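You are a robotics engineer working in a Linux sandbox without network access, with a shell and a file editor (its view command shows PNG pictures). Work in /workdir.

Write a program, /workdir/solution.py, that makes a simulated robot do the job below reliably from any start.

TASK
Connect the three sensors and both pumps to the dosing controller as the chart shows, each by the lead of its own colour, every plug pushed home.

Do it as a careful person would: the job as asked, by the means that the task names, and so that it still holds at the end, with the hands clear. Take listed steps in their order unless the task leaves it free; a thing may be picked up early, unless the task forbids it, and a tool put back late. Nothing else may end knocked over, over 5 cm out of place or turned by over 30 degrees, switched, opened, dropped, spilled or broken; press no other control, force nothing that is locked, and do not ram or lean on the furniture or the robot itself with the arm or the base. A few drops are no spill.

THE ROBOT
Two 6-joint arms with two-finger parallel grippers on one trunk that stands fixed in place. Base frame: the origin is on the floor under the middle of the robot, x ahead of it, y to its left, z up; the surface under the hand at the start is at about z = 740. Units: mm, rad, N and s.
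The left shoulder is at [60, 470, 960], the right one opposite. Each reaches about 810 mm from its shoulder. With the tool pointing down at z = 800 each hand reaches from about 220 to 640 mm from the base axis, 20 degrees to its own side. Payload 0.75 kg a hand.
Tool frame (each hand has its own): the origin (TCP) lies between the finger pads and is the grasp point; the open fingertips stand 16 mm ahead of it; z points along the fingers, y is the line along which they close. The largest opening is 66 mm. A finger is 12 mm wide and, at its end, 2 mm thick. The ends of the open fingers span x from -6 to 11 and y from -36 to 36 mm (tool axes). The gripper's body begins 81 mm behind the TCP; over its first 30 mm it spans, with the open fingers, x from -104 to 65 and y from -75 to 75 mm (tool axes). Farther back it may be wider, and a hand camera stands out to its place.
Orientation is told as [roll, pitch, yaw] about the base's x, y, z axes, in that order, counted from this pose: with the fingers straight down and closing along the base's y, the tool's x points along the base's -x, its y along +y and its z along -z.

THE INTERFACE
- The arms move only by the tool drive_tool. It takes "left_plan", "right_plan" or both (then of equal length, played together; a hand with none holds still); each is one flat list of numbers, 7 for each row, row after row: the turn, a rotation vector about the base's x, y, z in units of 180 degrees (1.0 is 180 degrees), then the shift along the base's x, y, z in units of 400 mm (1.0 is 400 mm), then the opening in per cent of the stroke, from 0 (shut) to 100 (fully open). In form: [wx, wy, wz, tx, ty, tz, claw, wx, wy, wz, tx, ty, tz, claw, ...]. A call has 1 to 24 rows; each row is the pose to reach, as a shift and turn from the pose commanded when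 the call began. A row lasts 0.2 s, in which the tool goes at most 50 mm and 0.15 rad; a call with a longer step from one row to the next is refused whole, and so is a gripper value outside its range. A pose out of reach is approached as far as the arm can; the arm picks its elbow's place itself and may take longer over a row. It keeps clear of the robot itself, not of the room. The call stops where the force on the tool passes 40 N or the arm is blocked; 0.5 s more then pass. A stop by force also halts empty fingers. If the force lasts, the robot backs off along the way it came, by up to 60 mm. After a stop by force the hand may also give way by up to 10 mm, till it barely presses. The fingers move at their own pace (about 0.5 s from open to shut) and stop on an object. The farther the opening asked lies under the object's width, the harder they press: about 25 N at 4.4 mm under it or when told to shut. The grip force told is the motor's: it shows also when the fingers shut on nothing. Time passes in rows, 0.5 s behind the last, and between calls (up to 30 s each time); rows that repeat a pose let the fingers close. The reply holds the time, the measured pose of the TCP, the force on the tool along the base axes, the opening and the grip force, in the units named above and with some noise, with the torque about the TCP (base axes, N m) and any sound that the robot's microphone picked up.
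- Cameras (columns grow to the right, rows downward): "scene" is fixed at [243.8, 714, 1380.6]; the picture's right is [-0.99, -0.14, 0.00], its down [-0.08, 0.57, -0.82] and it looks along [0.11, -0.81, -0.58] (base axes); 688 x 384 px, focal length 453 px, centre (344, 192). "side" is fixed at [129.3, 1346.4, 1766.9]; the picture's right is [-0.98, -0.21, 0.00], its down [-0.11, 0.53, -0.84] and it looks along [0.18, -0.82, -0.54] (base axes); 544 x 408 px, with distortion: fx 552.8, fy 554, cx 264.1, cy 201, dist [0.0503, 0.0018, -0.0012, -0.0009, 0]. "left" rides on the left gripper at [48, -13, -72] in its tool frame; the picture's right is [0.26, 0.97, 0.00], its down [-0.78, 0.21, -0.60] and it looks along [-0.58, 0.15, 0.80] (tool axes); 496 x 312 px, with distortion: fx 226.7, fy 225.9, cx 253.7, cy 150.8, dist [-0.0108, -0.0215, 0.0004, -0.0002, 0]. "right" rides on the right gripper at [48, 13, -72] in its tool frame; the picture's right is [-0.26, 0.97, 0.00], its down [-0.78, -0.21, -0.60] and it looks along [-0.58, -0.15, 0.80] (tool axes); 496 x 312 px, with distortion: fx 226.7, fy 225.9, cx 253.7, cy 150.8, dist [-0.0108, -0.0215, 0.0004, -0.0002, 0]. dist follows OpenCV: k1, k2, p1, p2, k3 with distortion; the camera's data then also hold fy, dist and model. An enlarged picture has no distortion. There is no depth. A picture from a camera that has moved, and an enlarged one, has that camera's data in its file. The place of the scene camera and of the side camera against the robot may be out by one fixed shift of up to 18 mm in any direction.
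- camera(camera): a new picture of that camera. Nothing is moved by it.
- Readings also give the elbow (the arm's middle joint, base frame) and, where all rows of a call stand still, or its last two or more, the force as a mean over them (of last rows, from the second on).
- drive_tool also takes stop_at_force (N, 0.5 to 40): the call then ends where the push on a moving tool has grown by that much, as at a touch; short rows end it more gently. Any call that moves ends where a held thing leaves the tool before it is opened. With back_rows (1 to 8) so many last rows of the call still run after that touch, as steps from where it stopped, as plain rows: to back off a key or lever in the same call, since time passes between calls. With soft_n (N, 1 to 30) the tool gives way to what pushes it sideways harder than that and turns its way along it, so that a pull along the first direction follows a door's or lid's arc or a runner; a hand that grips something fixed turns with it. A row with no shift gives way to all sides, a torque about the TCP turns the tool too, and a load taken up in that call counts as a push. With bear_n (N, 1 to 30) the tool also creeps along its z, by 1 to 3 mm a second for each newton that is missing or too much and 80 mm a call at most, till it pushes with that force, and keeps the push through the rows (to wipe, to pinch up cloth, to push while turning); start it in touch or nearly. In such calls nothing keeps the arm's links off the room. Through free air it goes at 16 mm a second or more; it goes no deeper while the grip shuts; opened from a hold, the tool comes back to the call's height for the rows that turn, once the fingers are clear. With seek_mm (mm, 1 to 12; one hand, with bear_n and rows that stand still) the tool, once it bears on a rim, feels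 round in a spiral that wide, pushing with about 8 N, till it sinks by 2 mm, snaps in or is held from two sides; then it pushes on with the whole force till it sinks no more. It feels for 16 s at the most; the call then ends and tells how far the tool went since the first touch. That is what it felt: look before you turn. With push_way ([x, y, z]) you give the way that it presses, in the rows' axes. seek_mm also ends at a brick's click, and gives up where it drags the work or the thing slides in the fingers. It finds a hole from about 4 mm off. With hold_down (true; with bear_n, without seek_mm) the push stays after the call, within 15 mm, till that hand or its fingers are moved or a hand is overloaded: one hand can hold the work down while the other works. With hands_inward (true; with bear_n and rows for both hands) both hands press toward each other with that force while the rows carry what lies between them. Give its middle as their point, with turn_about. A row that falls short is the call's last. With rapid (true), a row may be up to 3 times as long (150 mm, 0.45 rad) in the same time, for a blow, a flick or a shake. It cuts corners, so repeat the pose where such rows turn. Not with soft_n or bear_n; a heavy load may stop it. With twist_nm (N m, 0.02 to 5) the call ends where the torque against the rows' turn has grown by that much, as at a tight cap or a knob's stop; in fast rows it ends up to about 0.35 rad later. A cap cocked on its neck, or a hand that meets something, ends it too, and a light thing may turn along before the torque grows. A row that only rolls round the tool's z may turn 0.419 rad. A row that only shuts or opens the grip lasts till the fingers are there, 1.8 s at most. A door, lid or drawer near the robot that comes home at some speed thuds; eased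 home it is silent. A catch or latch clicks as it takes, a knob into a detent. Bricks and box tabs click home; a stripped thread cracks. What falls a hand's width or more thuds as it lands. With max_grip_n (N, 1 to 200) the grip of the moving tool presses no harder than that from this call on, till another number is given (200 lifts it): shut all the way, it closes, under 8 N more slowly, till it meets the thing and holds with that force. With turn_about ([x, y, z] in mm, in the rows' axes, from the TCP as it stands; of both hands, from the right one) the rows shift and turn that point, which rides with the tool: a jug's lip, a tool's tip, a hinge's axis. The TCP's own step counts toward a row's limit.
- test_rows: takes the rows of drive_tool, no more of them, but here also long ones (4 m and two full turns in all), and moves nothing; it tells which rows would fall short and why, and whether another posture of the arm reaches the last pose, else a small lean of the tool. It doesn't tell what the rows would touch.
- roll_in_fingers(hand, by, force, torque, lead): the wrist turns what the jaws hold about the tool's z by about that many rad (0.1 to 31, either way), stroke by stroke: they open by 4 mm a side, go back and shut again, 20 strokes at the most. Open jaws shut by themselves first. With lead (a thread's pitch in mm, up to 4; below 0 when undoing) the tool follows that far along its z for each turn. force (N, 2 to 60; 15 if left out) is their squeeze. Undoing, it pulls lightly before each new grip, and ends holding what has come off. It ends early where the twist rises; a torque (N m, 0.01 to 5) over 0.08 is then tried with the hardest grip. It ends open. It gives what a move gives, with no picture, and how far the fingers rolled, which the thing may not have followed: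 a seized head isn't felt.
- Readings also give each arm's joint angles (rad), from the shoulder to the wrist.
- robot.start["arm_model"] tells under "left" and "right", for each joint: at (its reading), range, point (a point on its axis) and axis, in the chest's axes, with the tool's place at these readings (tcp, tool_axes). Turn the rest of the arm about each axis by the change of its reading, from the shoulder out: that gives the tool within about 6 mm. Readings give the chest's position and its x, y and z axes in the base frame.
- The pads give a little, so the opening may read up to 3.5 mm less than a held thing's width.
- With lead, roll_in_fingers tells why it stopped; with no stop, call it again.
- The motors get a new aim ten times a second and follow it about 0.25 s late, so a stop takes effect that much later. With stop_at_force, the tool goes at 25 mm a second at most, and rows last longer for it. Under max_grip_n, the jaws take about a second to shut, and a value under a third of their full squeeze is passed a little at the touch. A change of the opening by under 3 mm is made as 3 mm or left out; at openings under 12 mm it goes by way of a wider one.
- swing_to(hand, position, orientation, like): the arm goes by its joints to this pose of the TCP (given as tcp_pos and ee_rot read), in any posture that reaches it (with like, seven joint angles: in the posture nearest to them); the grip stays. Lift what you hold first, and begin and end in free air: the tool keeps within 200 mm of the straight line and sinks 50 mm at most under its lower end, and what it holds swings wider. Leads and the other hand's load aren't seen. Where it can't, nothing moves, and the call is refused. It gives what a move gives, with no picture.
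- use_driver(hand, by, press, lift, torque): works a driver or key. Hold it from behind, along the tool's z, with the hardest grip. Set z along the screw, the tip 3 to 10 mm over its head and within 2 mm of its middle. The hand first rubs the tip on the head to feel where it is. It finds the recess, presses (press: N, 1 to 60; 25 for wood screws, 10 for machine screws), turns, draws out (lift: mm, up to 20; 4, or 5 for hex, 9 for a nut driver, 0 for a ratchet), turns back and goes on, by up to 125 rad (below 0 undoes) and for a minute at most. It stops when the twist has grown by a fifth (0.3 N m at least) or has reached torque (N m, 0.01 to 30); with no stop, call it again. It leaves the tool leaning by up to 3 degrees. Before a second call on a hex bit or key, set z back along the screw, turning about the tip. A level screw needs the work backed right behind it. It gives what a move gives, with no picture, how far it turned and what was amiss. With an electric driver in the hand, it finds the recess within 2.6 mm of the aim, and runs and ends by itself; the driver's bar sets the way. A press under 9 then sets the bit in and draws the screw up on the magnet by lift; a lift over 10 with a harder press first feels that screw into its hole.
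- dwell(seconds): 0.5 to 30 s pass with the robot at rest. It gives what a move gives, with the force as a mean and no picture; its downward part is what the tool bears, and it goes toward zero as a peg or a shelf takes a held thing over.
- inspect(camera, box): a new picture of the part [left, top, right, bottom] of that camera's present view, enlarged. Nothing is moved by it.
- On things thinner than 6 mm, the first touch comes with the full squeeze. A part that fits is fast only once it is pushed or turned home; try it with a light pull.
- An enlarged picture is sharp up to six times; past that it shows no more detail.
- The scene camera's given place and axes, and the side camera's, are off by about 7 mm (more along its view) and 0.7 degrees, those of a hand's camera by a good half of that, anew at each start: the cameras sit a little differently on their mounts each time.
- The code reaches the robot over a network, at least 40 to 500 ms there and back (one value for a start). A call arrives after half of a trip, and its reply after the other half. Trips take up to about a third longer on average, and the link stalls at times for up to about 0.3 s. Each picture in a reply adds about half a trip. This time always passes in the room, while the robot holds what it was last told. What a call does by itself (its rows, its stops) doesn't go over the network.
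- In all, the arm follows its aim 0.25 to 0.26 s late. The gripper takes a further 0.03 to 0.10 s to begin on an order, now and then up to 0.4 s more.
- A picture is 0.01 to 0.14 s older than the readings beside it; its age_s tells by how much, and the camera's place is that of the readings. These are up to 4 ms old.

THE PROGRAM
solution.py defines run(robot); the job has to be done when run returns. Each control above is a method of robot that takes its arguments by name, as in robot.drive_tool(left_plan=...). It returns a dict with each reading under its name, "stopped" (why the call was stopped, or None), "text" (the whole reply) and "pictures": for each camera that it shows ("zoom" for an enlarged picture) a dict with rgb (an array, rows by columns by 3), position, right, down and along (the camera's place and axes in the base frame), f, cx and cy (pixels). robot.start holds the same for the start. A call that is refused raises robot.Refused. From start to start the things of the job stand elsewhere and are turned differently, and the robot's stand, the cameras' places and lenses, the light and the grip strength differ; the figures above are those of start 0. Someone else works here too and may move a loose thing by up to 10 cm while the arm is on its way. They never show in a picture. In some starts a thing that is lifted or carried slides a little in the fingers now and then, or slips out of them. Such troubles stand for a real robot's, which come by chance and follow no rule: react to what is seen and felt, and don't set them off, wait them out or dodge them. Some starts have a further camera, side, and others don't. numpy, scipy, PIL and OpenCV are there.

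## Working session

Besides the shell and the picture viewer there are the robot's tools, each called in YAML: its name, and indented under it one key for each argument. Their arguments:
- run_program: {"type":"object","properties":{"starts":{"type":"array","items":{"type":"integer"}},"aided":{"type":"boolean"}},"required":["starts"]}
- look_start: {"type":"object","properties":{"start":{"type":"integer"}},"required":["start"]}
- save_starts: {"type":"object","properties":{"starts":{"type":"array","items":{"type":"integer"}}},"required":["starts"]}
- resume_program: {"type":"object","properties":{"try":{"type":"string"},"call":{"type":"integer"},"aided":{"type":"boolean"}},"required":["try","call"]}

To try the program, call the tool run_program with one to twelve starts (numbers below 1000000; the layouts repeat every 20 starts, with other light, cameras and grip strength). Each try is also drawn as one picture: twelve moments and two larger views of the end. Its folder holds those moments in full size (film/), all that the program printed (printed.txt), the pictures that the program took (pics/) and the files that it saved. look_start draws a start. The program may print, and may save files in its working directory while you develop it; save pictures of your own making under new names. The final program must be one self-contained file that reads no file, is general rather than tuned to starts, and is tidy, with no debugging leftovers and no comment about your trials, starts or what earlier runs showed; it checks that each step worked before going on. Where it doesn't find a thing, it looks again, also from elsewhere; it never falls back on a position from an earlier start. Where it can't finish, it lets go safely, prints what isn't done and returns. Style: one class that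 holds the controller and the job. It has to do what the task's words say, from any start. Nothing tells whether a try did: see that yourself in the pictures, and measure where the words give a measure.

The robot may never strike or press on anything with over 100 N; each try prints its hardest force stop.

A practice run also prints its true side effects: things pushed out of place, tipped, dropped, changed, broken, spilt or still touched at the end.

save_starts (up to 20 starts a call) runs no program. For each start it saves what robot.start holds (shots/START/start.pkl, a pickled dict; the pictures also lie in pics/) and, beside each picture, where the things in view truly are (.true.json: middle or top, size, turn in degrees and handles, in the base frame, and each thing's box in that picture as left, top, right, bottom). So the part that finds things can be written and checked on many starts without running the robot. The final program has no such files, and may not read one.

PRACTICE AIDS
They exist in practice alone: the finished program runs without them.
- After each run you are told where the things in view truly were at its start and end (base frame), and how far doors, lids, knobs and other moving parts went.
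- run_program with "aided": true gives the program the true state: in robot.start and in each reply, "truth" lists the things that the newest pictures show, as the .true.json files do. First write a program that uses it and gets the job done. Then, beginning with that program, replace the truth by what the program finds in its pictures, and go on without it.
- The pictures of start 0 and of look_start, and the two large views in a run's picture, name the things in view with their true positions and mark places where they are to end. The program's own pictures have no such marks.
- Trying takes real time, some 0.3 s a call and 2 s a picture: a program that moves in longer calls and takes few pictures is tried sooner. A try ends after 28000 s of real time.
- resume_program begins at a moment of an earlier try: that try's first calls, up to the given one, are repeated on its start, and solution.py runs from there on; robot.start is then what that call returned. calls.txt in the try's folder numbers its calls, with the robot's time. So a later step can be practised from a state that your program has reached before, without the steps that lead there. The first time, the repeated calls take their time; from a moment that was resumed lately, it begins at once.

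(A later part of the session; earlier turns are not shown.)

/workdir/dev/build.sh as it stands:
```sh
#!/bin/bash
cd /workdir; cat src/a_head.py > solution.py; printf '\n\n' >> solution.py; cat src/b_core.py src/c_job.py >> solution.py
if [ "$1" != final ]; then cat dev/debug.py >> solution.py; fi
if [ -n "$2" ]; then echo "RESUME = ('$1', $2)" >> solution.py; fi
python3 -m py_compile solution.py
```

run_program:
  starts: [9019,9039,9059,9079,9099,9119,9139,9037,9057,9077,9097,9038]

```text
start 9019: the program ran to its end; ended at 766 s after 455 calls; force stops 1, the hardest at 40 N; side effects: none; picture: runs/066_start9019/film.png
truly, at the start (base frame, mm): blue lead middle [303.0, 308.0, 743.0]; blue plug middle [282.0, 170.0, 747.0], turned -117.0 degrees; blue plug middle [322.0, 170.0, 747.0], turned -88.0 degrees; yellow lead middle [405.0, 217.0, 743.0]; yellow plug middle [355.0, 96.0, 747.0], turned -82.0 degrees; yellow plug middle [389.0, 76.0, 747.0], turned 74.0 degrees; green lead middle [458.0, 312.0, 743.0]; green plug middle [438.0, 174.0, 747.0], turned -102.0 degrees; green plug middle [478.0, 174.0, 747.0], turned -83.0 degrees; purple lead middle [416.0, -8.0, 743.0]; purple plug middle [459.0, 96.0, 747.0], turned 25.0 degrees; purple plug middle [499.0, 98.0, 747.0], turned 17.0 degrees; red lead middle [497.0, -107.0, 743.0]; red plug middle [460.0, 25.0, 747.0], turned 168.0 degrees; red plug middle [500.0, 31.0, 747.0], turned -134.0 degrees
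truly, at the end (base frame, mm): blue lead middle [393.0, 263.0, 762.0]; blue plug middle [518.0, 150.0, 785.0], turned -82.0 degrees; blue plug middle [518.0, 375.0, 785.0], turned 65.0 degrees; yellow lead middle [400.0, 205.0, 765.0]; yellow plug middle [518.0, 105.0, 785.0], turned -92.0 degrees; yellow plug middle [518.0, 312.0, 785.0], turned 91.0 degrees; green lead middle [391.0, 165.0, 760.0]; green plug middle [518.0, 61.0, 785.0], turned 96.0 degrees; green plug middle [518.0, 249.0, 785.0], turned 105.0 degrees; purple lead middle [423.0, -94.0, 761.0]; purple plug middle [515.0, 0.0, 785.0], turned -91.0 degrees; purple plug middle [516.0, -160.0, 785.0], turned 29.0 degrees; red lead middle [469.0, -170.0, 765.0]; red plug middle [516.0, -50.0, 785.0], turned 90.0 degrees; red plug middle [515.0, -254.0, 786.0], turned -115.0 degrees
all ten plugs are home

start 9039: the program ran to its end; ended at 861 s after 550 calls; force stops 4, the hardest at 40 N; side effects: none; picture: runs/066_start9039/film.png
truly, at the start (base frame, mm): blue lead middle [303.0, 308.0, 743.0]; blue plug middle [282.0, 170.0, 747.0], turned -117.0 degrees; blue plug middle [322.0, 170.0, 747.0], turned -88.0 degrees; yellow lead middle [405.0, 217.0, 743.0]; yellow plug middle [355.0, 96.0, 747.0], turned -82.0 degrees; yellow plug middle [389.0, 76.0, 747.0], turned 74.0 degrees; green lead middle [458.0, 312.0, 743.0]; green plug middle [438.0, 174.0, 747.0], turned -102.0 degrees; green plug middle [478.0, 174.0, 747.0], turned -83.0 degrees; purple lead middle [416.0, -8.0, 743.0]; purple plug middle [459.0, 96.0, 747.0], turned 25.0 degrees; purple plug middle [499.0, 98.0, 747.0], turned 17.0 degrees; red lead middle [497.0, -107.0, 743.0]; red plug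 middle [460.0, 25.0, 747.0], turned 168.0 degrees; red plug middle [500.0, 31.0, 747.0], turned -134.0 degrees
truly, at the end (base frame, mm): blue lead middle [395.0, 263.0, 760.0]; blue plug middle [518.0, 150.0, 785.0], turned -24.0 degrees; blue plug middle [518.0, 374.0, 785.0], turned -89.0 degrees; yellow lead middle [408.0, 221.0, 763.0]; yellow plug middle [518.0, 105.0, 785.0], turned -130.0 degrees; yellow plug middle [518.0, 312.0, 785.0], turned -105.0 degrees; green lead middle [483.0, 244.0, 785.0]; green plug middle [518.0, 61.0, 785.0], turned 87.0 degrees; green plug middle [518.0, 250.0, 785.0], turned 122.0 degrees; purple lead middle [418.0, -55.0, 763.0]; purple plug middle [516.0, -160.0, 785.0], turned 85.0 degrees; purple plug middle [515.0, 1.0, 785.0], turned 90.0 degrees; red lead middle [474.0, -159.0, 764.0]; red plug middle [516.0, -50.0, 785.0], turned 90.0 degrees; red plug middle [516.0, -255.0, 785.0], turned 89.0 degrees
connect: the fingers hold 2.6 mm, not a plug
connect: something is in the way of the fingers
all ten plugs are home

start 9059: the program ran to its end; ended at 807 s after 530 calls; force stops 1, the hardest at 40 N; side effects: none; picture: runs/066_start9059/film.png
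truly, at the start (base frame, mm): blue lead middle [304.0, 308.0, 743.0]; blue plug middle [282.0, 170.0, 747.0], turned -117.0 degrees; blue plug middle [322.0, 169.0, 747.0], turned -88.0 degrees; yellow lead middle [405.0, 217.0, 743.0]; yellow plug middle [355.0, 96.0, 747.0], turned -82.0 degrees; yellow plug middle [389.0, 76.0, 747.0], turned 74.0 degrees; green lead middle [458.0, 312.0, 743.0]; green plug middle [438.0, 173.0, 747.0], turned -102.0 degrees; green plug middle [478.0, 174.0, 747.0], turned -83.0 degrees; purple lead middle [416.0, -8.0, 743.0]; purple plug middle [459.0, 96.0, 747.0], turned 25.0 degrees; purple plug middle [499.0, 98.0, 747.0], turned 17.0 degrees; red lead middle [497.0, -107.0, 743.0]; red plug middle [460.0, 25.0, 747.0], turned 168.0 degrees; red plug middle [500.0, 30.0, 747.0], turned -134.0 degrees
truly, at the end (base frame, mm): blue lead middle [396.0, 269.0, 763.0]; blue plug middle [518.0, 150.0, 785.0], turned -95.0 degrees; blue plug middle [518.0, 375.0, 785.0], turned -13.0 degrees; yellow lead middle [403.0, 195.0, 764.0]; yellow plug middle [518.0, 105.0, 785.0], turned -68.0 degrees; yellow plug middle [518.0, 312.0, 785.0], turned 48.0 degrees; green lead middle [394.0, 173.0, 762.0]; green plug middle [518.0, 60.0, 785.0], turned 91.0 degrees; green plug middle [518.0, 249.0, 785.0], turned -163.0 degrees; purple lead middle [407.0, -43.0, 760.0]; purple plug middle [516.0, 0.0, 785.0], turned -90.0 degrees; purple plug middle [516.0, -160.0, 785.0], turned 76.0 degrees; red lead middle [473.0, -144.0, 776.0]; red plug middle [516.0, -50.0, 785.0], turned -91.0 degrees; red plug middle [516.0, -255.0, 784.0], turned 38.0 degrees
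connect: the plug has turned too far in the fingers
all ten plugs are home

start 9079: the program ran to its end; ended at 890 s after 573 calls; force stops 2, the hardest at 40 N; side effects: none; picture: runs/066_start9079/film.png
truly, at the start (base frame, mm): blue lead middle [303.0, 308.0, 743.0]; blue plug middle [282.0, 170.0, 747.0], turned -117.0 degrees; blue plug middle [322.0, 170.0, 747.0], turned -88.0 degrees; yellow lead middle [405.0, 217.0, 743.0]; yellow plug middle [355.0, 96.0, 747.0], turned -82.0 degrees; yellow plug middle [389.0, 76.0, 747.0], turned 74.0 degrees; green lead middle [458.0, 312.0, 743.0]; green plug middle [438.0, 174.0, 747.0], turned -102.0 degrees; green plug middle [478.0, 174.0, 747.0], turned -83.0 degrees; purple lead middle [416.0, -8.0, 743.0]; purple plug middle [459.0, 96.0, 747.0], turned 25.0 degrees; purple plug middle [499.0, 98.0, 747.0], turned 17.0 degrees; red lead middle [497.0, -107.0, 743.0]; red plug middle [460.0, 25.0, 747.0], turned 168.0 degrees; red plug middle [500.0, 31.0, 747.0], turned -134.0 degrees
truly, at the end (base frame, mm): blue lead middle [393.0, 263.0, 762.0]; blue plug middle [518.0, 150.0, 785.0], turned -22.0 degrees; blue plug middle [518.0, 375.0, 785.0], turned -88.0 degrees; yellow lead middle [401.0, 207.0, 765.0]; yellow plug middle [518.0, 105.0, 785.0], turned -91.0 degrees; yellow plug middle [518.0, 312.0, 785.0], turned 93.0 degrees; green lead middle [390.0, 156.0, 760.0]; green plug middle [518.0, 60.0, 785.0], turned 93.0 degrees; green plug middle [518.0, 249.0, 785.0], turned 101.0 degrees; purple lead middle [403.0, -35.0, 762.0]; purple plug middle [515.0, 1.0, 785.0], turned -93.0 degrees; purple plug middle [516.0, -160.0, 785.0], turned 149.0 degrees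; red lead middle [439.0, -170.0, 773.0]; red plug middle [516.0, -50.0, 785.0], turned 90.0 degrees; red plug middle [516.0, -255.0, 785.0], turned 90.0 degrees
connect: the plug has turned too far in the fingers
connect: something is in the way of the fingers
all ten plugs are home

start 9099: the program ran to its end; ended at 509 s after 389 calls; force stops 0; side effects: none; picture: runs/066_start9099/film.png
truly, at the start (base frame, mm): blue lead middle [304.0, 308.0, 743.0]; blue plug middle [282.0, 170.0, 747.0], turned -117.0 degrees; blue plug middle [322.0, 169.0, 747.0], turned -88.0 degrees; yellow lead middle [405.0, 217.0, 743.0]; yellow plug middle [355.0, 96.0, 747.0], turned -82.0 degrees; yellow plug middle [389.0, 76.0, 747.0], turned 74.0 degrees; green lead middle [458.0, 312.0, 743.0]; green plug middle [438.0, 173.0, 747.0], turned -102.0 degrees; green plug middle [478.0, 174.0, 747.0], turned -83.0 degrees; purple lead middle [416.0, -8.0, 743.0]; purple plug middle [459.0, 96.0, 747.0], turned 25.0 degrees; purple plug middle [499.0, 98.0, 747.0], turned 17.0 degrees; red lead middle [497.0, -107.0, 743.0]; red plug middle [460.0, 25.0, 747.0], turned 168.0 degrees; red plug middle [500.0, 30.0, 747.0], turned -134.0 degrees
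truly, at the end (base frame, mm): blue lead middle [394.0, 263.0, 762.0]; blue plug middle [518.0, 150.0, 785.0], turned -79.0 degrees; blue plug middle [518.0, 375.0, 785.0], turned -90.0 degrees; yellow lead middle [404.0, 212.0, 764.0]; yellow plug middle [518.0, 105.0, 785.0], turned -62.0 degrees; yellow plug middle [518.0, 312.0, 785.0], turned -91.0 degrees; green lead middle [390.0, 166.0, 759.0]; green plug middle [518.0, 60.0, 785.0], turned 90.0 degrees; green plug middle [518.0, 249.0, 785.0], turned -95.0 degrees; purple lead middle [404.0, -51.0, 758.0]; purple plug middle [516.0, 0.0, 785.0], turned -93.0 degrees; purple plug middle [515.0, -160.0, 785.0], turned -85.0 degrees; red lead middle [484.0, -160.0, 773.0]; red plug middle [516.0, -49.0, 785.0], turned 87.0 degrees; red plug middle [516.0, -255.0, 785.0], turned -173.0 degrees
all ten plugs are home

start 9119: the program ran to its end; ended at 666 s after 457 calls; force stops 2, the hardest at 40 N; side effects: none; picture: runs/066_start9119/film.png
truly, at the start (base frame, mm): blue lead middle [304.0, 308.0, 743.0]; blue plug middle [282.0, 170.0, 747.0], turned -117.0 degrees; blue plug middle [322.0, 169.0, 747.0], turned -88.0 degrees; yellow lead middle [405.0, 217.0, 743.0]; yellow plug middle [355.0, 96.0, 747.0], turned -82.0 degrees; yellow plug middle [389.0, 76.0, 747.0], turned 74.0 degrees; green lead middle [458.0, 312.0, 743.0]; green plug middle [438.0, 173.0, 747.0], turned -102.0 degrees; green plug middle [478.0, 174.0, 747.0], turned -83.0 degrees; purple lead middle [416.0, -8.0, 743.0]; purple plug middle [459.0, 96.0, 747.0], turned 25.0 degrees; purple plug middle [499.0, 98.0, 747.0], turned 17.0 degrees; red lead middle [497.0, -107.0, 743.0]; red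 plug middle [460.0, 25.0, 747.0], turned 168.0 degrees; red plug middle [500.0, 30.0, 747.0], turned -134.0 degrees
truly, at the end (base frame, mm): blue lead middle [395.0, 264.0, 760.0]; blue plug middle [518.0, 150.0, 785.0], turned -23.0 degrees; blue plug middle [518.0, 374.0, 785.0], turned -89.0 degrees; yellow lead middle [445.0, 248.0, 766.0]; yellow plug middle [518.0, 105.0, 784.0], turned 90.0 degrees; yellow plug middle [518.0, 312.0, 785.0], turned 67.0 degrees; green lead middle [485.0, 245.0, 785.0]; green plug middle [517.0, 61.0, 785.0], turned 87.0 degrees; green plug middle [518.0, 249.0, 785.0], turned 96.0 degrees; purple lead middle [417.0, -61.0, 760.0]; purple plug middle [516.0, -160.0, 785.0], turned -163.0 degrees; purple plug middle [516.0, 0.0, 785.0], turned -89.0 degrees; red lead middle [469.0, -169.0, 764.0]; red plug middle [516.0, -50.0, 785.0], turned 99.0 degrees; red plug middle [516.0, -255.0, 785.0], turned -88.0 degrees
all ten plugs are home

start 9139: the program ran to its end; ended at 613 s after 422 calls; force stops 1, the hardest at 40 N; side effects: none; picture: runs/066_start9139/film.png
truly, at the start (base frame, mm): blue lead middle [304.0, 308.0, 743.0]; blue plug middle [282.0, 170.0, 747.0], turned -117.0 degrees; blue plug middle [322.0, 169.0, 747.0], turned -88.0 degrees; yellow lead middle [405.0, 217.0, 743.0]; yellow plug middle [355.0, 96.0, 747.0], turned -82.0 degrees; yellow plug middle [389.0, 76.0, 747.0], turned 74.0 degrees; green lead middle [458.0, 312.0, 743.0]; green plug middle [438.0, 173.0, 747.0], turned -102.0 degrees; green plug middle [478.0, 174.0, 747.0], turned -83.0 degrees; purple lead middle [416.0, -8.0, 743.0]; purple plug middle [459.0, 96.0, 747.0], turned 25.0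 degrees; purple plug middle [499.0, 98.0, 747.0], turned 17.0 degrees; red lead middle [497.0, -107.0, 743.0]; red plug middle [460.0, 25.0, 747.0], turned 168.0 degrees; red plug middle [500.0, 30.0, 747.0], turned -134.0 degrees
truly, at the end (base frame, mm): blue lead middle [394.0, 264.0, 762.0]; blue plug middle [518.0, 150.0, 785.0], turned 128.0 degrees; blue plug middle [518.0, 375.0, 785.0], turned -91.0 degrees; yellow lead middle [400.0, 205.0, 766.0]; yellow plug middle [518.0, 105.0, 785.0], turned -92.0 degrees; yellow plug middle [518.0, 312.0, 785.0], turned 66.0 degrees; green lead middle [394.0, 176.0, 759.0]; green plug middle [518.0, 60.0, 785.0], turned 90.0 degrees; green plug middle [518.0, 249.0, 785.0], turned 91.0 degrees; purple lead middle [416.0, -61.0, 759.0]; purple plug middle [516.0, -160.0, 785.0], turned -131.0 degrees; purple plug middle [516.0, 0.0, 785.0], turned -91.0 degrees; red lead middle [469.0, -170.0, 764.0]; red plug middle [516.0, -50.0, 785.0], turned 91.0 degrees; red plug middle [515.0, -255.0, 785.0], turned -114.0 degrees
connect: the fingers hold 0.0 mm, not a plug
all ten plugs are home

start 9037: the program ran to its end; ended at 558 s after 406 calls; force stops 0; side effects: none; picture: runs/066_start9037/film.png
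truly, at the start (base frame, mm): blue lead middle [236.0, 158.0, 743.0]; blue plug middle [204.0, 23.0, 747.0], turned -122.0 degrees; blue plug middle [244.0, 19.0, 747.0], turned -93.0 degrees; yellow lead middle [401.0, 144.0, 744.0]; yellow plug middle [295.0, 49.0, 747.0], turned 99.0 degrees; yellow plug middle [329.0, 29.0, 747.0], turned -166.0 degrees; green lead middle [423.0, 183.0, 744.0]; green plug middle [400.0, 44.0, 747.0], turned -87.0 degrees; green plug middle [442.0, 45.0, 747.0], turned 123.0 degrees; purple lead middle [359.0, -301.0, 743.0]; purple plug middle [296.0, -179.0, 747.0], turned -14.0 degrees; purple plug middle [334.0, -166.0, 747.0], turned -5.0 degrees; red lead middle [460.0, -173.0, 780.0]; red plug middle [393.0, -74.0, 747.0], turned 17.0 degrees; red plug middle [426.0, -52.0, 747.0], turned 63.0 degrees
truly, at the end (base frame, mm): blue lead middle [344.0, 213.0, 762.0]; blue plug middle [468.0, 100.0, 785.0], turned 74.0 degrees; blue plug middle [468.0, 325.0, 785.0], turned -89.0 degrees; yellow lead middle [409.0, 181.0, 765.0]; yellow plug middle [468.0, 55.0, 785.0], turned 88.0 degrees; yellow plug middle [468.0, 262.0, 785.0], turned -5.0 degrees; green lead middle [433.0, 141.0, 764.0]; green plug middle [468.0, 10.0, 785.0], turned 90.0 degrees; green plug middle [468.0, 199.0, 785.0], turned -37.0 degrees; purple lead middle [337.0, -133.0, 761.0]; purple plug middle [466.0, -50.0, 785.0], turned -135.0 degrees; purple plug middle [466.0, -210.0, 785.0], turned -118.0 degrees; red lead middle [392.0, -239.0, 766.0]; red plug middle [465.0, -101.0, 785.0], turned -131.0 degrees; red plug middle [465.0, -305.0, 786.0], turned 176.0 degrees
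all ten plugs are home

start 9057: the program ran to its end; ended at 610 s after 394 calls; force stops 0; side effects: none; picture: runs/066_start9057/film.png
truly, at the start (base frame, mm): blue lead middle [236.0, 158.0, 743.0]; blue plug middle [204.0, 23.0, 747.0], turned -122.0 degrees; blue plug middle [244.0, 19.0, 747.0], turned -93.0 degrees; yellow lead middle [401.0, 144.0, 744.0]; yellow plug middle [295.0, 49.0, 747.0], turned 99.0 degrees; yellow plug middle [329.0, 29.0, 747.0], turned -166.0 degrees; green lead middle [423.0, 183.0, 744.0]; green plug middle [400.0, 44.0, 747.0], turned -87.0 degrees; green plug middle [442.0, 45.0, 747.0], turned 123.0 degrees; purple lead middle [359.0, -301.0, 743.0]; purple plug middle [296.0, -179.0, 747.0], turned -14.0 degrees; purple plug middle [334.0, -166.0, 747.0], turned -5.0 degrees; red lead middle [460.0, -173.0, 780.0]; red plug middle [393.0, -74.0, 747.0], turned 17.0 degrees; red plug middle [426.0, -52.0, 747.0], turned 63.0 degrees
truly, at the end (base frame, mm): blue lead middle [344.0, 213.0, 762.0]; blue plug middle [468.0, 100.0, 785.0], turned 48.0 degrees; blue plug middle [468.0, 325.0, 785.0], turned -89.0 degrees; yellow lead middle [411.0, 181.0, 763.0]; yellow plug middle [468.0, 55.0, 785.0], turned 92.0 degrees; yellow plug middle [468.0, 262.0, 785.0], turned 7.0 degrees; green lead middle [429.0, 141.0, 764.0]; green plug middle [468.0, 10.0, 785.0], turned 91.0 degrees; green plug middle [468.0, 199.0, 785.0], turned -56.0 degrees; purple lead middle [337.0, -133.0, 761.0]; purple plug middle [466.0, -50.0, 785.0], turned -143.0 degrees; purple plug middle [466.0, -210.0, 785.0], turned -155.0 degrees; red lead middle [393.0, -240.0, 766.0]; red plug middle [466.0,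 -100.0, 785.0], turned -132.0 degrees; red plug middle [465.0, -305.0, 786.0], turned 168.0 degrees
all ten plugs are home

start 9077: the program ran to its end; ended at 586 s after 405 calls; force stops 1, the hardest at 40 N; side effects: none; picture: runs/066_start9077/film.png
truly, at the start (base frame, mm): blue lead middle [236.0, 158.0, 743.0]; blue plug middle [204.0, 23.0, 747.0], turned -122.0 degrees; blue plug middle [244.0, 19.0, 747.0], turned -92.0 degrees; yellow lead middle [401.0, 144.0, 744.0]; yellow plug middle [295.0, 50.0, 747.0], turned 99.0 degrees; yellow plug middle [329.0, 29.0, 747.0], turned -166.0 degrees; green lead middle [423.0, 183.0, 744.0]; green plug middle [400.0, 44.0, 747.0], turned -87.0 degrees; green plug middle [442.0, 45.0, 747.0], turned 123.0 degrees; purple lead middle [359.0, -301.0, 743.0]; purple plug middle [296.0, -179.0, 747.0], turned -13.0 degrees; purple plug middle [334.0, -166.0, 747.0], turned -5.0 degrees; red lead middle [460.0, -173.0, 780.0]; red plug middle [393.0, -74.0, 747.0], turned 17.0 degrees; red plug middle [426.0, -52.0, 747.0], turned 63.0 degrees
truly, at the end (base frame, mm): blue lead middle [344.0, 213.0, 762.0]; blue plug middle [468.0, 100.0, 785.0], turned -77.0 degrees; blue plug middle [468.0, 325.0, 785.0], turned -88.0 degrees; yellow lead middle [412.0, 180.0, 765.0]; yellow plug middle [468.0, 55.0, 785.0], turned 86.0 degrees; yellow plug middle [468.0, 262.0, 785.0], turned -78.0 degrees; green lead middle [430.0, 150.0, 766.0]; green plug middle [468.0, 10.0, 785.0], turned -90.0 degrees; green plug middle [468.0, 199.0, 785.0], turned -90.0 degrees; purple lead middle [337.0, -133.0, 762.0]; purple plug middle [466.0, -50.0, 785.0], turned -113.0 degrees; purple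 plug middle [466.0, -210.0, 785.0], turned -164.0 degrees; red lead middle [394.0, -238.0, 765.0]; red plug middle [466.0, -100.0, 785.0], turned -86.0 degrees; red plug middle [466.0, -305.0, 786.0], turned 167.0 degrees
all ten plugs are home

start 9097: the program ran to its end; ended at 664 s after 411 calls; force stops 0; side effects: none; picture: runs/066_start9097/film.png
truly, at the start (base frame, mm): blue lead middle [236.0, 158.0, 743.0]; blue plug middle [204.0, 23.0, 747.0], turned -122.0 degrees; blue plug middle [244.0, 19.0, 747.0], turned -93.0 degrees; yellow lead middle [401.0, 144.0, 744.0]; yellow plug middle [295.0, 49.0, 747.0], turned 99.0 degrees; yellow plug middle [329.0, 29.0, 747.0], turned -166.0 degrees; green lead middle [423.0, 183.0, 744.0]; green plug middle [400.0, 44.0, 747.0], turned -87.0 degrees; green plug middle [442.0, 45.0, 747.0], turned 123.0 degrees; purple lead middle [359.0, -301.0, 743.0]; purple plug middle [296.0, -179.0, 747.0], turned -14.0 degrees; purple plug middle [334.0, -166.0, 747.0], turned -5.0 degrees; red lead middle [460.0, -173.0, 780.0]; red plug middle [393.0, -74.0, 747.0], turned 17.0 degrees; red plug middle [426.0, -52.0, 747.0], turned 63.0 degrees
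truly, at the end (base frame, mm): blue lead middle [344.0, 213.0, 762.0]; blue plug middle [468.0, 100.0, 785.0], turned -54.0 degrees; blue plug middle [468.0, 325.0, 785.0], turned -90.0 degrees; yellow lead middle [417.0, 187.0, 761.0]; yellow plug middle [468.0, 55.0, 785.0], turned 84.0 degrees; yellow plug middle [468.0, 262.0, 785.0], turned -89.0 degrees; green lead middle [430.0, 141.0, 764.0]; green plug middle [468.0, 10.0, 785.0], turned 90.0 degrees; green plug middle [468.0, 199.0, 785.0], turned -88.0 degrees; purple lead middle [337.0, -133.0, 761.0]; purple plug middle [466.0, -50.0, 785.0], turned -37.0 degrees; purple plug middle [466.0, -210.0, 785.0], turned -85.0 degrees; red lead middle [394.0, -241.0, 766.0]; red plug middle [466.0, -100.0, 785.0], turned 96.0 degrees; red plug middle [466.0, -305.0, 785.0], turned 89.0 degrees
all ten plugs are home

start 9038: the program ran to its end; ended at 735 s after 518 calls; force stops 0; side effects: none; picture: runs/066_start9038/film.png
truly, at the start (base frame, mm): blue lead middle [372.0, 263.0, 744.0]; blue plug middle [294.0, 147.0, 747.0], turned -151.0 degrees; blue plug middle [330.0, 130.0, 747.0], turned -112.0 degrees; yellow lead middle [312.0, 146.0, 745.0]; yellow plug middle [303.0, 7.0, 747.0], turned 103.0 degrees; yellow plug middle [343.0, 12.0, 747.0], turned 86.0 degrees; green lead middle [407.0, 140.0, 743.0]; green plug middle [413.0, 0.0, 747.0], turned -5.0 degrees; green plug middle [452.0, 9.0, 747.0], turned -91.0 degrees; purple lead middle [279.0, -309.0, 743.0]; purple plug middle [317.0, -177.0, 747.0], turned -57.0 degrees; purple plug middle [353.0, -194.0, 747.0], turned -48.0 degrees; red lead middle [508.0, -331.0, 743.0]; red plug middle [467.0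, -212.0, 747.0], turned 160.0 degrees; red plug middle [502.0, -191.0, 747.0], turned 97.0 degrees
truly, at the end (base frame, mm): blue lead middle [399.0, 159.0, 765.0]; blue plug middle [518.0, 50.0, 785.0], turned 92.0 degrees; blue plug middle [518.0, 275.0, 785.0], turned -70.0 degrees; yellow lead middle [391.0, 120.0, 763.0]; yellow plug middle [518.0, 5.0, 785.0], turned 90.0 degrees; yellow plug middle [518.0, 212.0, 785.0], turned -97.0 degrees; green lead middle [391.0, 63.0, 760.0]; green plug middle [518.0, -40.0, 785.0], turned 90.0 degrees; green plug middle [518.0, 149.0, 785.0], turned -93.0 degrees; purple lead middle [389.0, -176.0, 759.0]; purple plug middle [516.0, -100.0, 785.0], turned 93.0 degrees; purple plug middle [516.0, -260.0, 785.0], turned 140.0 degrees; red lead middle [416.0, -255.0, 763.0]; red plug middle [516.0, -355.0, 784.0], turned -77.0 degrees; red plug middle [516.0, -150.0, 785.0], turned -173.0 degrees
connect: something is in the way of the fingers
connect: something is in the way of the fingers
all ten plugs are home
```

```bash
cd /workdir && for d in runs/066_*; do echo "== $d"; grep -E "^PLAN|TUG|LAY|^XX|AGAIN| HOME .* inf" $d/dbg.txt | python3 -c "
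import sys,re
o=[]
for l in sys.stdin:
    w=l.split()
    if w[0]=='PLAN': o.append(w[3]+('!' if w[4]=='None' else w[4][0].upper()))
    elif w[0]=='XX': o.append('XX('+' '.join(w[3:8])+')')
    elif w[0]=='HOME': o.append('OUT:'+w[2])
    else: o.append(w[0])
print(' '.join(o))"; done
```

```text
== runs/066_start9019
redR recR grdL yedL bldL pud! TUG grcL pucL yecL blcL pudR TUG pudR TUG pudR
== runs/066_start9037
recR redR pudR grdL LAY grcL grdL yedL yecL pucR bldL blcL
== runs/066_start9038
redR LAY redR grdL grcL yedL bldL yecL recR XX(pick: something is in the) pudR recR XX(pick: something is in the) recR TUG pucR blcL recR AGAIN AGAIN
== runs/066_start9039
redR XX(pick: the fingers hold 2.6) grdL pudL LAY pudR redR recR pucR grcL XX(pick: something is in the) yedL grcL yecL bldL blcL AGAIN AGAIN AGAIN
== runs/066_start9057
recR redR pudR grdL LAY grcL grdL yedL yecL bldL pucR blcL
== runs/066_start9059
pudR redR XX(insert: the plug has turned) LAY grdL pucL recR grcL yedL TUG yedL yecL blcL redR bldL TUG bldL AGAIN
== runs/066_start9077
recR redR pudR grdL LAY grcL grdL yedL yecL pucR bldL blcL
== runs/066_start9079
recR redR XX(insert: the plug has turned) LAY redR grdL yedL bldL pud! TUG grcL pudR XX(pick: something is in the) pudR TUG pucL pudR yecL blcL AGAIN AGAIN
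== runs/066_start9097
recR redR pudR grdL LAY grcL grdL yedL yecL pucR bldL blcL
== runs/066_start9099
pudR grdL yedL redR recR pucL grcL yecL bldL blcL
== runs/066_start9119
redR recR grdL yedL pudL LAY pucL pudR grcL yecL bldL blcL AGAIN
== runs/066_start9139
redR XX(pick: the fingers hold 0.0) redR recR grdL yedL bldL pudL LAY pucL pudR grcL yecL blcL
```

```bash
cd /workdir && dev/build.sh final && cp solution.py dev/final_v11.py && rm -rf src_v11 && cp -r src src_v11 && grep -c "open(\|pickle\|dbg\|imwrite\|truth" solution.py; awk 'length>112' solution.py; diff dev/final_v10.py solution.py; md5sum solution.py
```

```text
0
1190a1191,1200
>     def before_row(self, plug):
>         """How far a plug lies in front of the devices."""
>         return -carried(inverse(self.row()), plug.pose[:3, 3])[0]
> 
>     def must_wait(self, plan, plans):
>         """Whether the lead's other plug lies hard by the devices: freeing it could pull a seated plug out."""
>         hemmed = [other for other in plans if other.plug.colour == plan.plug.colour
>                   and other.cost > 12 and self.before_row(other.plug) < 45]
>         return len(hemmed) == 1 and hemmed[0] is not plan and self.setbacks[plan.plug.colour] < 3
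> 
1198c1208
<             distance = -carried(inverse(self.row()), plug.pose[:3, 3])[0] * (plug.colour != self.last_moved)
---
>             distance = self.before_row(plug) * (plug.colour != self.last_moved)
1203c1213
<                     + 2 * bool(plan.arm and not plan.arm.working))
---
>                     + 2 * bool(plan.arm and not plan.arm.working) + 20 * self.must_wait(plan, plans))
1211c1221,1222
<             plan = min(map(self.plan_for, self.loose), key=cost)
---
>             plans = [self.plan_for(plug) for plug in self.loose]
>             plan = min(plans, key=cost)
d72beba2b2db4f07e730a046d1d55bcf  solution.py
```

run_program:
  starts: [9200,9201,9202,9203,9204,9205,9206,9207,9208,9209]

```text
start 9200: the program ran to its end; ended at 528 s after 385 calls; force stops 0; side effects: none; picture: runs/067_start9200/film.png
truly, at the start (base frame, mm): blue lead middle [322.0, 122.0, 744.0]; blue plug middle [255.0, -3.0, 747.0], turned 136.0 degrees; blue plug middle [294.0, -11.0, 747.0], turned -164.0 degrees; yellow lead middle [344.0, 140.0, 745.0]; yellow plug middle [347.0, 0.0, 747.0], turned -61.0 degrees; yellow plug middle [385.0, 7.0, 747.0], turned -67.0 degrees; green lead middle [400.0, 178.0, 745.0]; green plug middle [438.0, 44.0, 747.0], turned 14.0 degrees; green plug middle [477.0, 61.0, 747.0], turned 26.0 degrees; purple lead middle [377.0, -227.0, 743.0]; purple plug middle [314.0, -103.0, 747.0], turned 117.0 degrees; purple plug middle [353.0, -94.0, 747.0], turned -50.0 degrees; red lead middle [438.0, -288.0, 744.0]; red plug middle [439.0, -151.0, 747.0], turned -129.0 degrees; red plug middle [478.0, -157.0, 747.0], turned 177.0 degrees
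truly, at the end (base frame, mm): blue lead middle [419.0, 189.0, 777.0]; blue plug middle [518.0, 100.0, 785.0], turned -110.0 degrees; blue plug middle [518.0, 325.0, 785.0], turned -87.0 degrees; yellow lead middle [420.0, 171.0, 776.0]; yellow plug middle [518.0, 55.0, 785.0], turned 90.0 degrees; yellow plug middle [518.0, 262.0, 785.0], turned 97.0 degrees; green lead middle [419.0, 159.0, 760.0]; green plug middle [518.0, 10.0, 785.0], turned 90.0 degrees; green plug middle [518.0, 199.0, 785.0], turned -99.0 degrees; purple lead middle [387.0, -131.0, 763.0]; purple plug middle [516.0, -50.0, 785.0], turned 98.0 degrees; purple plug middle [516.0, -210.0, 785.0], turned -177.0 degrees; red lead middle [393.0, -209.0, 761.0]; red plug middle [516.0, -100.0, 785.0], turned -150.0 degrees; red plug middle [516.0, -305.0, 785.0], turned 78.0 degrees
all ten plugs are home

start 9201: the program ran to its end; ended at 629 s after 485 calls; force stops 4, the hardest at 40 N; side effects: none; picture: runs/067_start9201/film.png
truly, at the start (base frame, mm): blue lead middle [354.0, 343.0, 743.0]; blue plug middle [305.0, 212.0, 747.0], turned -129.0 degrees; blue plug middle [344.0, 204.0, 747.0], turned -100.0 degrees; yellow lead middle [459.0, 349.0, 743.0]; yellow plug middle [392.0, 227.0, 747.0], turned -96.0 degrees; yellow plug middle [429.0, 213.0, 747.0], turned -82.0 degrees; green lead middle [561.0, 267.0, 779.0]; green plug middle [499.0, 163.0, 747.0], turned 172.0 degrees; green plug middle [532.0, 140.0, 747.0], turned 122.0 degrees; purple lead middle [350.0, -136.0, 744.0]; purple plug middle [368.0, -1.0, 747.0], turned 17.0 degrees; purple plug middle [407.0, -10.0, 747.0], turned -120.0 degrees; red lead middle [396.0, -31.0, 743.0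]; red plug middle [420.0, 105.0, 747.0], turned 69.0 degrees; red plug middle [457.0, 90.0, 747.0], turned -105.0 degrees
truly, at the end (base frame, mm): blue lead middle [444.0, 313.0, 763.0]; blue plug middle [568.0, 200.0, 785.0], turned 57.0 degrees; blue plug middle [568.0, 425.0, 785.0], turned -36.0 degrees; yellow lead middle [442.0, 261.0, 760.0]; yellow plug middle [568.0, 155.0, 785.0], turned -131.0 degrees; yellow plug middle [568.0, 362.0, 785.0], turned -37.0 degrees; green lead middle [452.0, 240.0, 762.0]; green plug middle [568.0, 110.0, 785.0], turned 91.0 degrees; green plug middle [568.0, 299.0, 785.0], turned 102.0 degrees; purple lead middle [442.0, -57.0, 760.0]; purple plug middle [566.0, 50.0, 785.0], turned -91.0 degrees; purple plug middle [566.0, -110.0, 785.0], turned 90.0 degrees; red lead middle [474.0, -107.0, 771.0]; red plug middle [566.0, 0.0, 785.0], turned -90.0 degrees; red plug middle [565.0, -205.0, 786.0], turned 10.0 degrees
all ten plugs are home

start 9202: the program ran to its end; ended at 644 s after 430 calls; force stops 0; side effects: none; picture: runs/067_start9202/film.png
truly, at the start (base frame, mm): blue lead middle [314.0, 190.0, 743.0]; blue plug middle [257.0, 62.0, 747.0], turned -131.0 degrees; blue plug middle [296.0, 53.0, 747.0], turned 142.0 degrees; yellow lead middle [397.0, 246.0, 743.0]; yellow plug middle [357.0, 116.0, 747.0], turned -92.0 degrees; yellow plug middle [393.0, 104.0, 747.0], turned 88.0 degrees; green lead middle [434.0, 147.0, 743.0]; green plug middle [420.0, 6.0, 747.0], turned -141.0 degrees; green plug middle [459.0, 16.0, 747.0], turned -115.0 degrees; purple lead middle [392.0, -184.0, 743.0]; purple plug middle [302.0, -80.0, 747.0], turned 0.0 degrees; purple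 plug middle [335.0, -59.0, 747.0], turned 9.0 degrees; red lead middle [506.0, -173.0, 780.0]; red plug middle [444.0, -68.0, 747.0], turned 20.0 degrees; red plug middle [481.0, -51.0, 747.0], turned 23.0 degrees
truly, at the end (base frame, mm): blue lead middle [400.0, 214.0, 758.0]; blue plug middle [518.0, 100.0, 785.0], turned 157.0 degrees; blue plug middle [518.0, 325.0, 785.0], turned -35.0 degrees; yellow lead middle [396.0, 156.0, 762.0]; yellow plug middle [518.0, 55.0, 785.0], turned 90.0 degrees; yellow plug middle [518.0, 262.0, 785.0], turned -91.0 degrees; green lead middle [394.0, 113.0, 765.0]; green plug middle [518.0, 10.0, 785.0], turned 90.0 degrees; green plug middle [518.0, 199.0, 785.0], turned -143.0 degrees; purple lead middle [393.0, -130.0, 764.0]; purple plug middle [516.0, -50.0, 786.0], turned 101.0 degrees; purple plug middle [516.0, -210.0, 785.0], turned -95.0 degrees; red lead middle [451.0, -240.0, 761.0]; red plug middle [516.0, -100.0, 785.0], turned 41.0 degrees; red plug middle [516.0, -305.0, 785.0], turned 35.0 degrees
all ten plugs are home

start 9203: the program ran to its end; ended at 548 s after 433 calls; force stops 1, the hardest at 40 N; side effects: none; picture: runs/067_start9203/film.png
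truly, at the start (base frame, mm): blue lead middle [390.0, 69.0, 748.0]; blue plug middle [295.0, -31.0, 747.0], turned 53.0 degrees; blue plug middle [328.0, -54.0, 747.0], turned 42.0 degrees; yellow lead middle [306.0, 219.0, 743.0]; yellow plug middle [335.0, 83.0, 747.0], turned -52.0 degrees; yellow plug middle [372.0, 96.0, 747.0], turned -163.0 degrees; green lead middle [453.0, 158.0, 743.0]; green plug middle [452.0, 19.0, 747.0], turned 104.0 degrees; green plug middle [492.0, 24.0, 747.0], turned -78.0 degrees; purple lead middle [321.0, -290.0, 743.0]; purple plug middle [294.0, -155.0, 747.0], turned -29.0 degrees; purple plug middle [334.0, -153.0, 747.0], turned -21.0 degrees; red lead middle [390.0, -191.0, 743.0]; red plug middle [426.0, -56.0, 747.0], turned 67.0 degrees; red plug middle [458.0, -80.0, 747.0], turned 24.0 degrees; lead chart middle [775.0, -213.0, 873.0], turned -75.0 degrees
truly, at the end (base frame, mm): blue lead middle [438.0, 168.0, 773.0]; blue plug middle [518.0, 51.0, 785.0], turned 89.0 degrees; blue plug middle [518.0, 275.0, 785.0], turned -90.0 degrees; yellow lead middle [391.0, 109.0, 764.0]; yellow plug middle [518.0, 6.0, 785.0], turned 88.0 degrees; yellow plug middle [518.0, 212.0, 785.0], turned -67.0 degrees; green lead middle [402.0, 93.0, 766.0]; green plug middle [518.0, -39.0, 785.0], turned 90.0 degrees; green plug middle [518.0, 149.0, 785.0], turned -97.0 degrees; purple lead middle [387.0, -182.0, 763.0]; purple plug middle [516.0, -100.0, 785.0], turned -144.0 degrees; purple plug middle [516.0, -260.0, 785.0], turned -157.0 degrees; red lead middle [396.0, -273.0, 760.0]; red plug middle [516.0, -150.0, 786.0], turned -160.0 degrees; red plug middle [516.0, -355.0, 785.0], turned -125.0 degrees
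all ten plugs are home

start 9204: the program ran to its end; ended at 562 s after 402 calls; force stops 0; side effects: none; picture: runs/067_start9204/film.png
truly, at the start (base frame, mm): blue lead middle [313.0, 72.0, 745.0]; blue plug middle [207.0, -18.0, 747.0], turned 52.0 degrees; blue plug middle [239.0, -42.0, 747.0], turned 40.0 degrees; yellow lead middle [255.0, 273.0, 743.0]; yellow plug middle [304.0, 142.0, 747.0], turned -63.0 degrees; yellow plug middle [339.0, 162.0, 747.0], turned -64.0 degrees; green lead middle [440.0, 132.0, 743.0]; green plug middle [380.0, 17.0, 747.0], turned -113.0 degrees; green plug middle [411.0, -7.0, 747.0], turned 83.0 degrees; purple lead middle [389.0, -283.0, 743.0]; purple plug middle [381.0, -145.0, 747.0], turned -16.0 degrees; purple plug middle [421.0, -149.0, 747.0], turned 23.0 degrees; red lead middle [379.0, -216.0, 743.0]; red plug middle [355.0, -83.0, 747.0], turned -175.0 degrees; red plug middle [394.0, -79.0, 747.0], turned 178.0 degrees
truly, at the end (base frame, mm): blue lead middle [399.0, 199.0, 769.0]; blue plug middle [468.0, 100.0, 785.0], turned 92.0 degrees; blue plug middle [468.0, 325.0, 785.0], turned -90.0 degrees; yellow lead middle [343.0, 159.0, 760.0]; yellow plug middle [468.0, 55.0, 785.0], turned 91.0 degrees; yellow plug middle [468.0, 262.0, 785.0], turned -97.0 degrees; green lead middle [409.0, 128.0, 763.0]; green plug middle [468.0, 10.0, 785.0], turned 91.0 degrees; green plug middle [468.0, 199.0, 785.0], turned -76.0 degrees; purple lead middle [341.0, -155.0, 763.0]; purple plug middle [466.0, -50.0, 785.0], turned 95.0 degrees; purple plug middle [466.0, -210.0, 785.0], turned -127.0 degrees; red lead middle [350.0, -185.0, 767.0]; red plug middle [466.0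, -100.0, 785.0], turned -101.0 degrees; red plug middle [466.0, -305.0, 785.0], turned -95.0 degrees
all ten plugs are home

start 9205: the program ran to its end; ended at 509 s after 393 calls; force stops 1, the hardest at 40 N; side effects: none; picture: runs/067_start9205/film.png
truly, at the start (base frame, mm): blue lead middle [298.0, 221.0, 743.0]; blue plug middle [276.0, 85.0, 747.0], turned -170.0 degrees; blue plug middle [316.0, 81.0, 747.0], turned 101.0 degrees; yellow lead middle [380.0, 314.0, 743.0]; yellow plug middle [332.0, 184.0, 747.0], turned -88.0 degrees; yellow plug middle [371.0, 175.0, 747.0], turned -73.0 degrees; green lead middle [460.0, 185.0, 743.0]; green plug middle [419.0, 56.0, 747.0], turned -134.0 degrees; green plug middle [457.0, 43.0, 747.0], turned 87.0 degrees; purple lead middle [385.0, -249.0, 743.0]; purple plug middle [339.0, -119.0, 747.0], turned -21.0 degrees; purple plug middle [379.0, -112.0, 747.0], turned 5.0 degrees; red lead middle [406.0, -141.0, 743.0]; red plug middle [367.0, -8.0, 747.0], turned 120.0 degrees; red plug middle [405.0, -21.0, 747.0], turned 20.0 degrees
truly, at the end (base frame, mm): blue lead middle [393.0, 260.0, 763.0]; blue plug middle [518.0, 150.0, 785.0], turned 2.0 degrees; blue plug middle [518.0, 375.0, 785.0], turned -90.0 degrees; yellow lead middle [392.0, 206.0, 763.0]; yellow plug middle [518.0, 105.0, 785.0], turned -164.0 degrees; yellow plug middle [518.0, 312.0, 785.0], turned 92.0 degrees; green lead middle [443.0, 211.0, 772.0]; green plug middle [518.0, 60.0, 785.0], turned 91.0 degrees; green plug middle [518.0, 249.0, 785.0], turned 112.0 degrees; purple lead middle [387.0, -82.0, 760.0]; purple plug middle [516.0, 1.0, 785.0], turned 86.0 degrees; purple plug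 middle [516.0, -160.0, 785.0], turned -17.0 degrees; red lead middle [453.0, -190.0, 765.0]; red plug middle [516.0, -50.0, 785.0], turned 94.0 degrees; red plug middle [516.0, -255.0, 785.0], turned -152.0 degrees
all ten plugs are home

start 9206: the program ran to its end; ended at 673 s after 459 calls; force stops 0; side effects: none; picture: runs/067_start9206/film.png
truly, at the start (base frame, mm): blue lead middle [441.0, 344.0, 743.0]; blue plug middle [412.0, 207.0, 747.0], turned -120.0 degrees; blue plug middle [452.0, 205.0, 747.0], turned -82.0 degrees; yellow lead middle [289.0, 238.0, 743.0]; yellow plug middle [318.0, 101.0, 747.0], turned -55.0 degrees; yellow plug middle [356.0, 115.0, 747.0], turned -40.0 degrees; green lead middle [469.0, 188.0, 743.0]; green plug middle [450.0, 56.0, 747.0], turned -117.0 degrees; green plug middle [489.0, 47.0, 747.0], turned 23.0 degrees; purple lead middle [268.0, -187.0, 743.0]; purple plug middle [335.0, -69.0, 747.0], turned -123.0 degrees; purple plug middle [367.0, -91.0, 747.0], turned 52.0 degrees; red lead middle [313.0, -99.0, 744.0]; red plug middle [362.0, 25.0, 747.0], turned -86.0 degrees; red plug middle [401.0, 11.0, 747.0], turned 61.0 degrees
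truly, at the end (base frame, mm): blue lead middle [404.0, 270.0, 758.0]; blue plug middle [518.0, 150.0, 785.0], turned -107.0 degrees; blue plug middle [518.0, 375.0, 785.0], turned -89.0 degrees; yellow lead middle [391.0, 209.0, 762.0]; yellow plug middle [518.0, 105.0, 785.0], turned -135.0 degrees; yellow plug middle [518.0, 312.0, 785.0], turned -13.0 degrees; green lead middle [428.0, 213.0, 764.0]; green plug middle [518.0, 60.0, 785.0], turned 89.0 degrees; green plug middle [518.0, 249.0, 785.0], turned -96.0 degrees; purple lead middle [388.0, -78.0, 761.0]; purple plug middle [516.0, 0.0, 785.0], turned 88.0 degrees; purple plug middle [516.0, -160.0, 785.0], turned -157.0 degrees; red lead middle [391.0, -156.0, 762.0]; red plug middle [516.0, -50.0, 785.0], turned 91.0 degrees; red plug middle [516.0, -254.0, 785.0], turned -7.0 degrees
all ten plugs are home

start 9207: the program ran to its end; ended at 553 s after 409 calls; force stops 0; side effects: none; picture: runs/067_start9207/film.png
truly, at the start (base frame, mm): blue lead middle [292.0, 282.0, 743.0]; blue plug middle [254.0, 148.0, 747.0], turned -172.0 degrees; blue plug middle [294.0, 142.0, 747.0], turned 95.0 degrees; yellow lead middle [285.0, 147.0, 747.0]; yellow plug middle [292.0, 9.0, 747.0], turned 123.0 degrees; yellow plug middle [331.0, 17.0, 747.0], turned 96.0 degrees; green lead middle [418.0, 181.0, 743.0]; green plug middle [416.0, 41.0, 747.0], turned -95.0 degrees; green plug middle [456.0, 46.0, 747.0], turned -76.0 degrees; purple lead middle [274.0, -261.0, 743.0]; purple plug middle [316.0, -130.0, 747.0], turned -58.0 degrees; purple plug middle [352.0, -148.0, 747.0], turned -50.0 degrees; red lead middle [367.0, -245.0, 743.0]; red plug middle [420.0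, -118.0, 747.0], turned -124.0 degrees; red plug middle [455.0, -139.0, 747.0], turned -131.0 degrees
truly, at the end (base frame, mm): blue lead middle [396.0, 217.0, 763.0]; blue plug middle [518.0, 100.0, 785.0], turned 90.0 degrees; blue plug middle [518.0, 325.0, 785.0], turned 47.0 degrees; yellow lead middle [390.0, 159.0, 764.0]; yellow plug middle [518.0, 55.0, 785.0], turned 90.0 degrees; yellow plug middle [518.0, 262.0, 785.0], turned -105.0 degrees; green lead middle [390.0, 107.0, 761.0]; green plug middle [518.0, 10.0, 785.0], turned 90.0 degrees; green plug middle [518.0, 199.0, 785.0], turned -46.0 degrees; purple lead middle [387.0, -132.0, 762.0]; purple plug middle [516.0, -50.0, 785.0], turned 85.0 degrees; purple plug middle [516.0, -210.0, 785.0], turned -85.0 degrees; red lead middle [393.0, -209.0, 761.0]; red plug middle [516.0, -100.0, 785.0], turned -85.0 degrees; red plug middle [516.0, -305.0, 785.0], turned -58.0 degrees
all ten plugs are home

start 9208: the program ran to its end; ended at 588 s after 410 calls; force stops 3, the hardest at 40 N; side effects: none; picture: runs/067_start9208/film.png
truly, at the start (base frame, mm): blue lead middle [308.0, 136.0, 743.0]; blue plug middle [300.0, 0.0, 747.0], turned 151.0 degrees; blue plug middle [340.0, -2.0, 747.0], turned 141.0 degrees; yellow lead middle [452.0, 219.0, 745.0]; yellow plug middle [346.0, 131.0, 747.0], turned -108.0 degrees; yellow plug middle [377.0, 99.0, 747.0], turned -123.0 degrees; green lead middle [469.0, 186.0, 743.0]; green plug middle [435.0, 46.0, 747.0], turned 13.0 degrees; green plug middle [473.0, 51.0, 747.0], turned -18.0 degrees; purple lead middle [279.0, -216.0, 743.0]; purple plug middle [319.0, -85.0, 747.0], turned -58.0 degrees; purple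 plug middle [355.0, -102.0, 747.0], turned -49.0 degrees; red lead middle [484.0, -205.0, 743.0]; red plug middle [445.0, -79.0, 747.0], turned 119.0 degrees; red plug middle [483.0, -66.0, 747.0], turned 96.0 degrees
truly, at the end (base frame, mm): blue lead middle [397.0, 209.0, 758.0]; blue plug middle [518.0, 100.0, 785.0], turned -72.0 degrees; blue plug middle [518.0, 325.0, 785.0], turned -96.0 degrees; yellow lead middle [462.0, 194.0, 762.0]; yellow plug middle [518.0, 55.0, 785.0], turned 91.0 degrees; yellow plug middle [518.0, 262.0, 785.0], turned 73.0 degrees; green lead middle [455.0, 160.0, 760.0]; green plug middle [518.0, 10.0, 785.0], turned 90.0 degrees; green plug middle [518.0, 199.0, 785.0], turned -64.0 degrees; purple lead middle [387.0, -131.0, 763.0]; purple plug middle [516.0, -50.0, 786.0], turned 95.0 degrees; purple plug middle [516.0, -210.0, 785.0], turned 175.0 degrees; red lead middle [459.0, -224.0, 765.0]; red plug middle [516.0, -100.0, 785.0], turned 92.0 degrees; red plug middle [516.0, -305.0, 785.0], turned -90.0 degrees
all ten plugs are home

start 9209: the program ran to its end; ended at 543 s after 382 calls; force stops 2, the hardest at 40 N; side effects: none; picture: runs/067_start9209/film.png
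truly, at the start (base frame, mm): blue lead middle [338.0, 195.0, 747.0]; blue plug middle [254.0, 85.0, 747.0], turned 55.0 degrees; blue plug middle [289.0, 66.0, 747.0], turned -107.0 degrees; yellow lead middle [323.0, 278.0, 743.0]; yellow plug middle [346.0, 141.0, 747.0], turned -167.0 degrees; yellow plug middle [383.0, 152.0, 747.0], turned -49.0 degrees; green lead middle [387.0, 148.0, 743.0]; green plug middle [434.0, 15.0, 747.0], turned -161.0 degrees; green plug middle [468.0, 36.0, 747.0], turned -122.0 degrees; purple lead middle [278.0, -158.0, 743.0]; purple plug middle [325.0, -29.0, 747.0], turned -60.0 degrees; purple plug middle [360.0, -48.0, 747.0], turned -52.0 degrees; red lead middle [403.0, -252.0, 743.0]; red plug middle [446.0, -122.0, 747.0], turned -120.0 degrees; red plug middle [482.0, -140.0, 747.0], turned -127.0 degrees
truly, at the end (base frame, mm): blue lead middle [393.0, 217.0, 767.0]; blue plug middle [518.0, 100.0, 785.0], turned 91.0 degrees; blue plug middle [518.0, 325.0, 785.0], turned -90.0 degrees; yellow lead middle [393.0, 158.0, 760.0]; yellow plug middle [518.0, 55.0, 785.0], turned 88.0 degrees; yellow plug middle [518.0, 262.0, 785.0], turned 140.0 degrees; green lead middle [397.0, 132.0, 759.0]; green plug middle [518.0, 10.0, 785.0], turned 90.0 degrees; green plug middle [518.0, 199.0, 785.0], turned -96.0 degrees; purple lead middle [387.0, -131.0, 763.0]; purple plug middle [516.0, -50.0, 785.0], turned 95.0 degrees; purple plug middle [516.0, -210.0, 785.0], turned -119.0 degrees; red lead middle [391.0, -204.0, 761.0]; red plug middle [516.0, -100.0, 785.0], turned 166.0 degrees; red plug middle [516.0, -305.0, 785.0], turned -116.0 degrees
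all ten plugs are home
```

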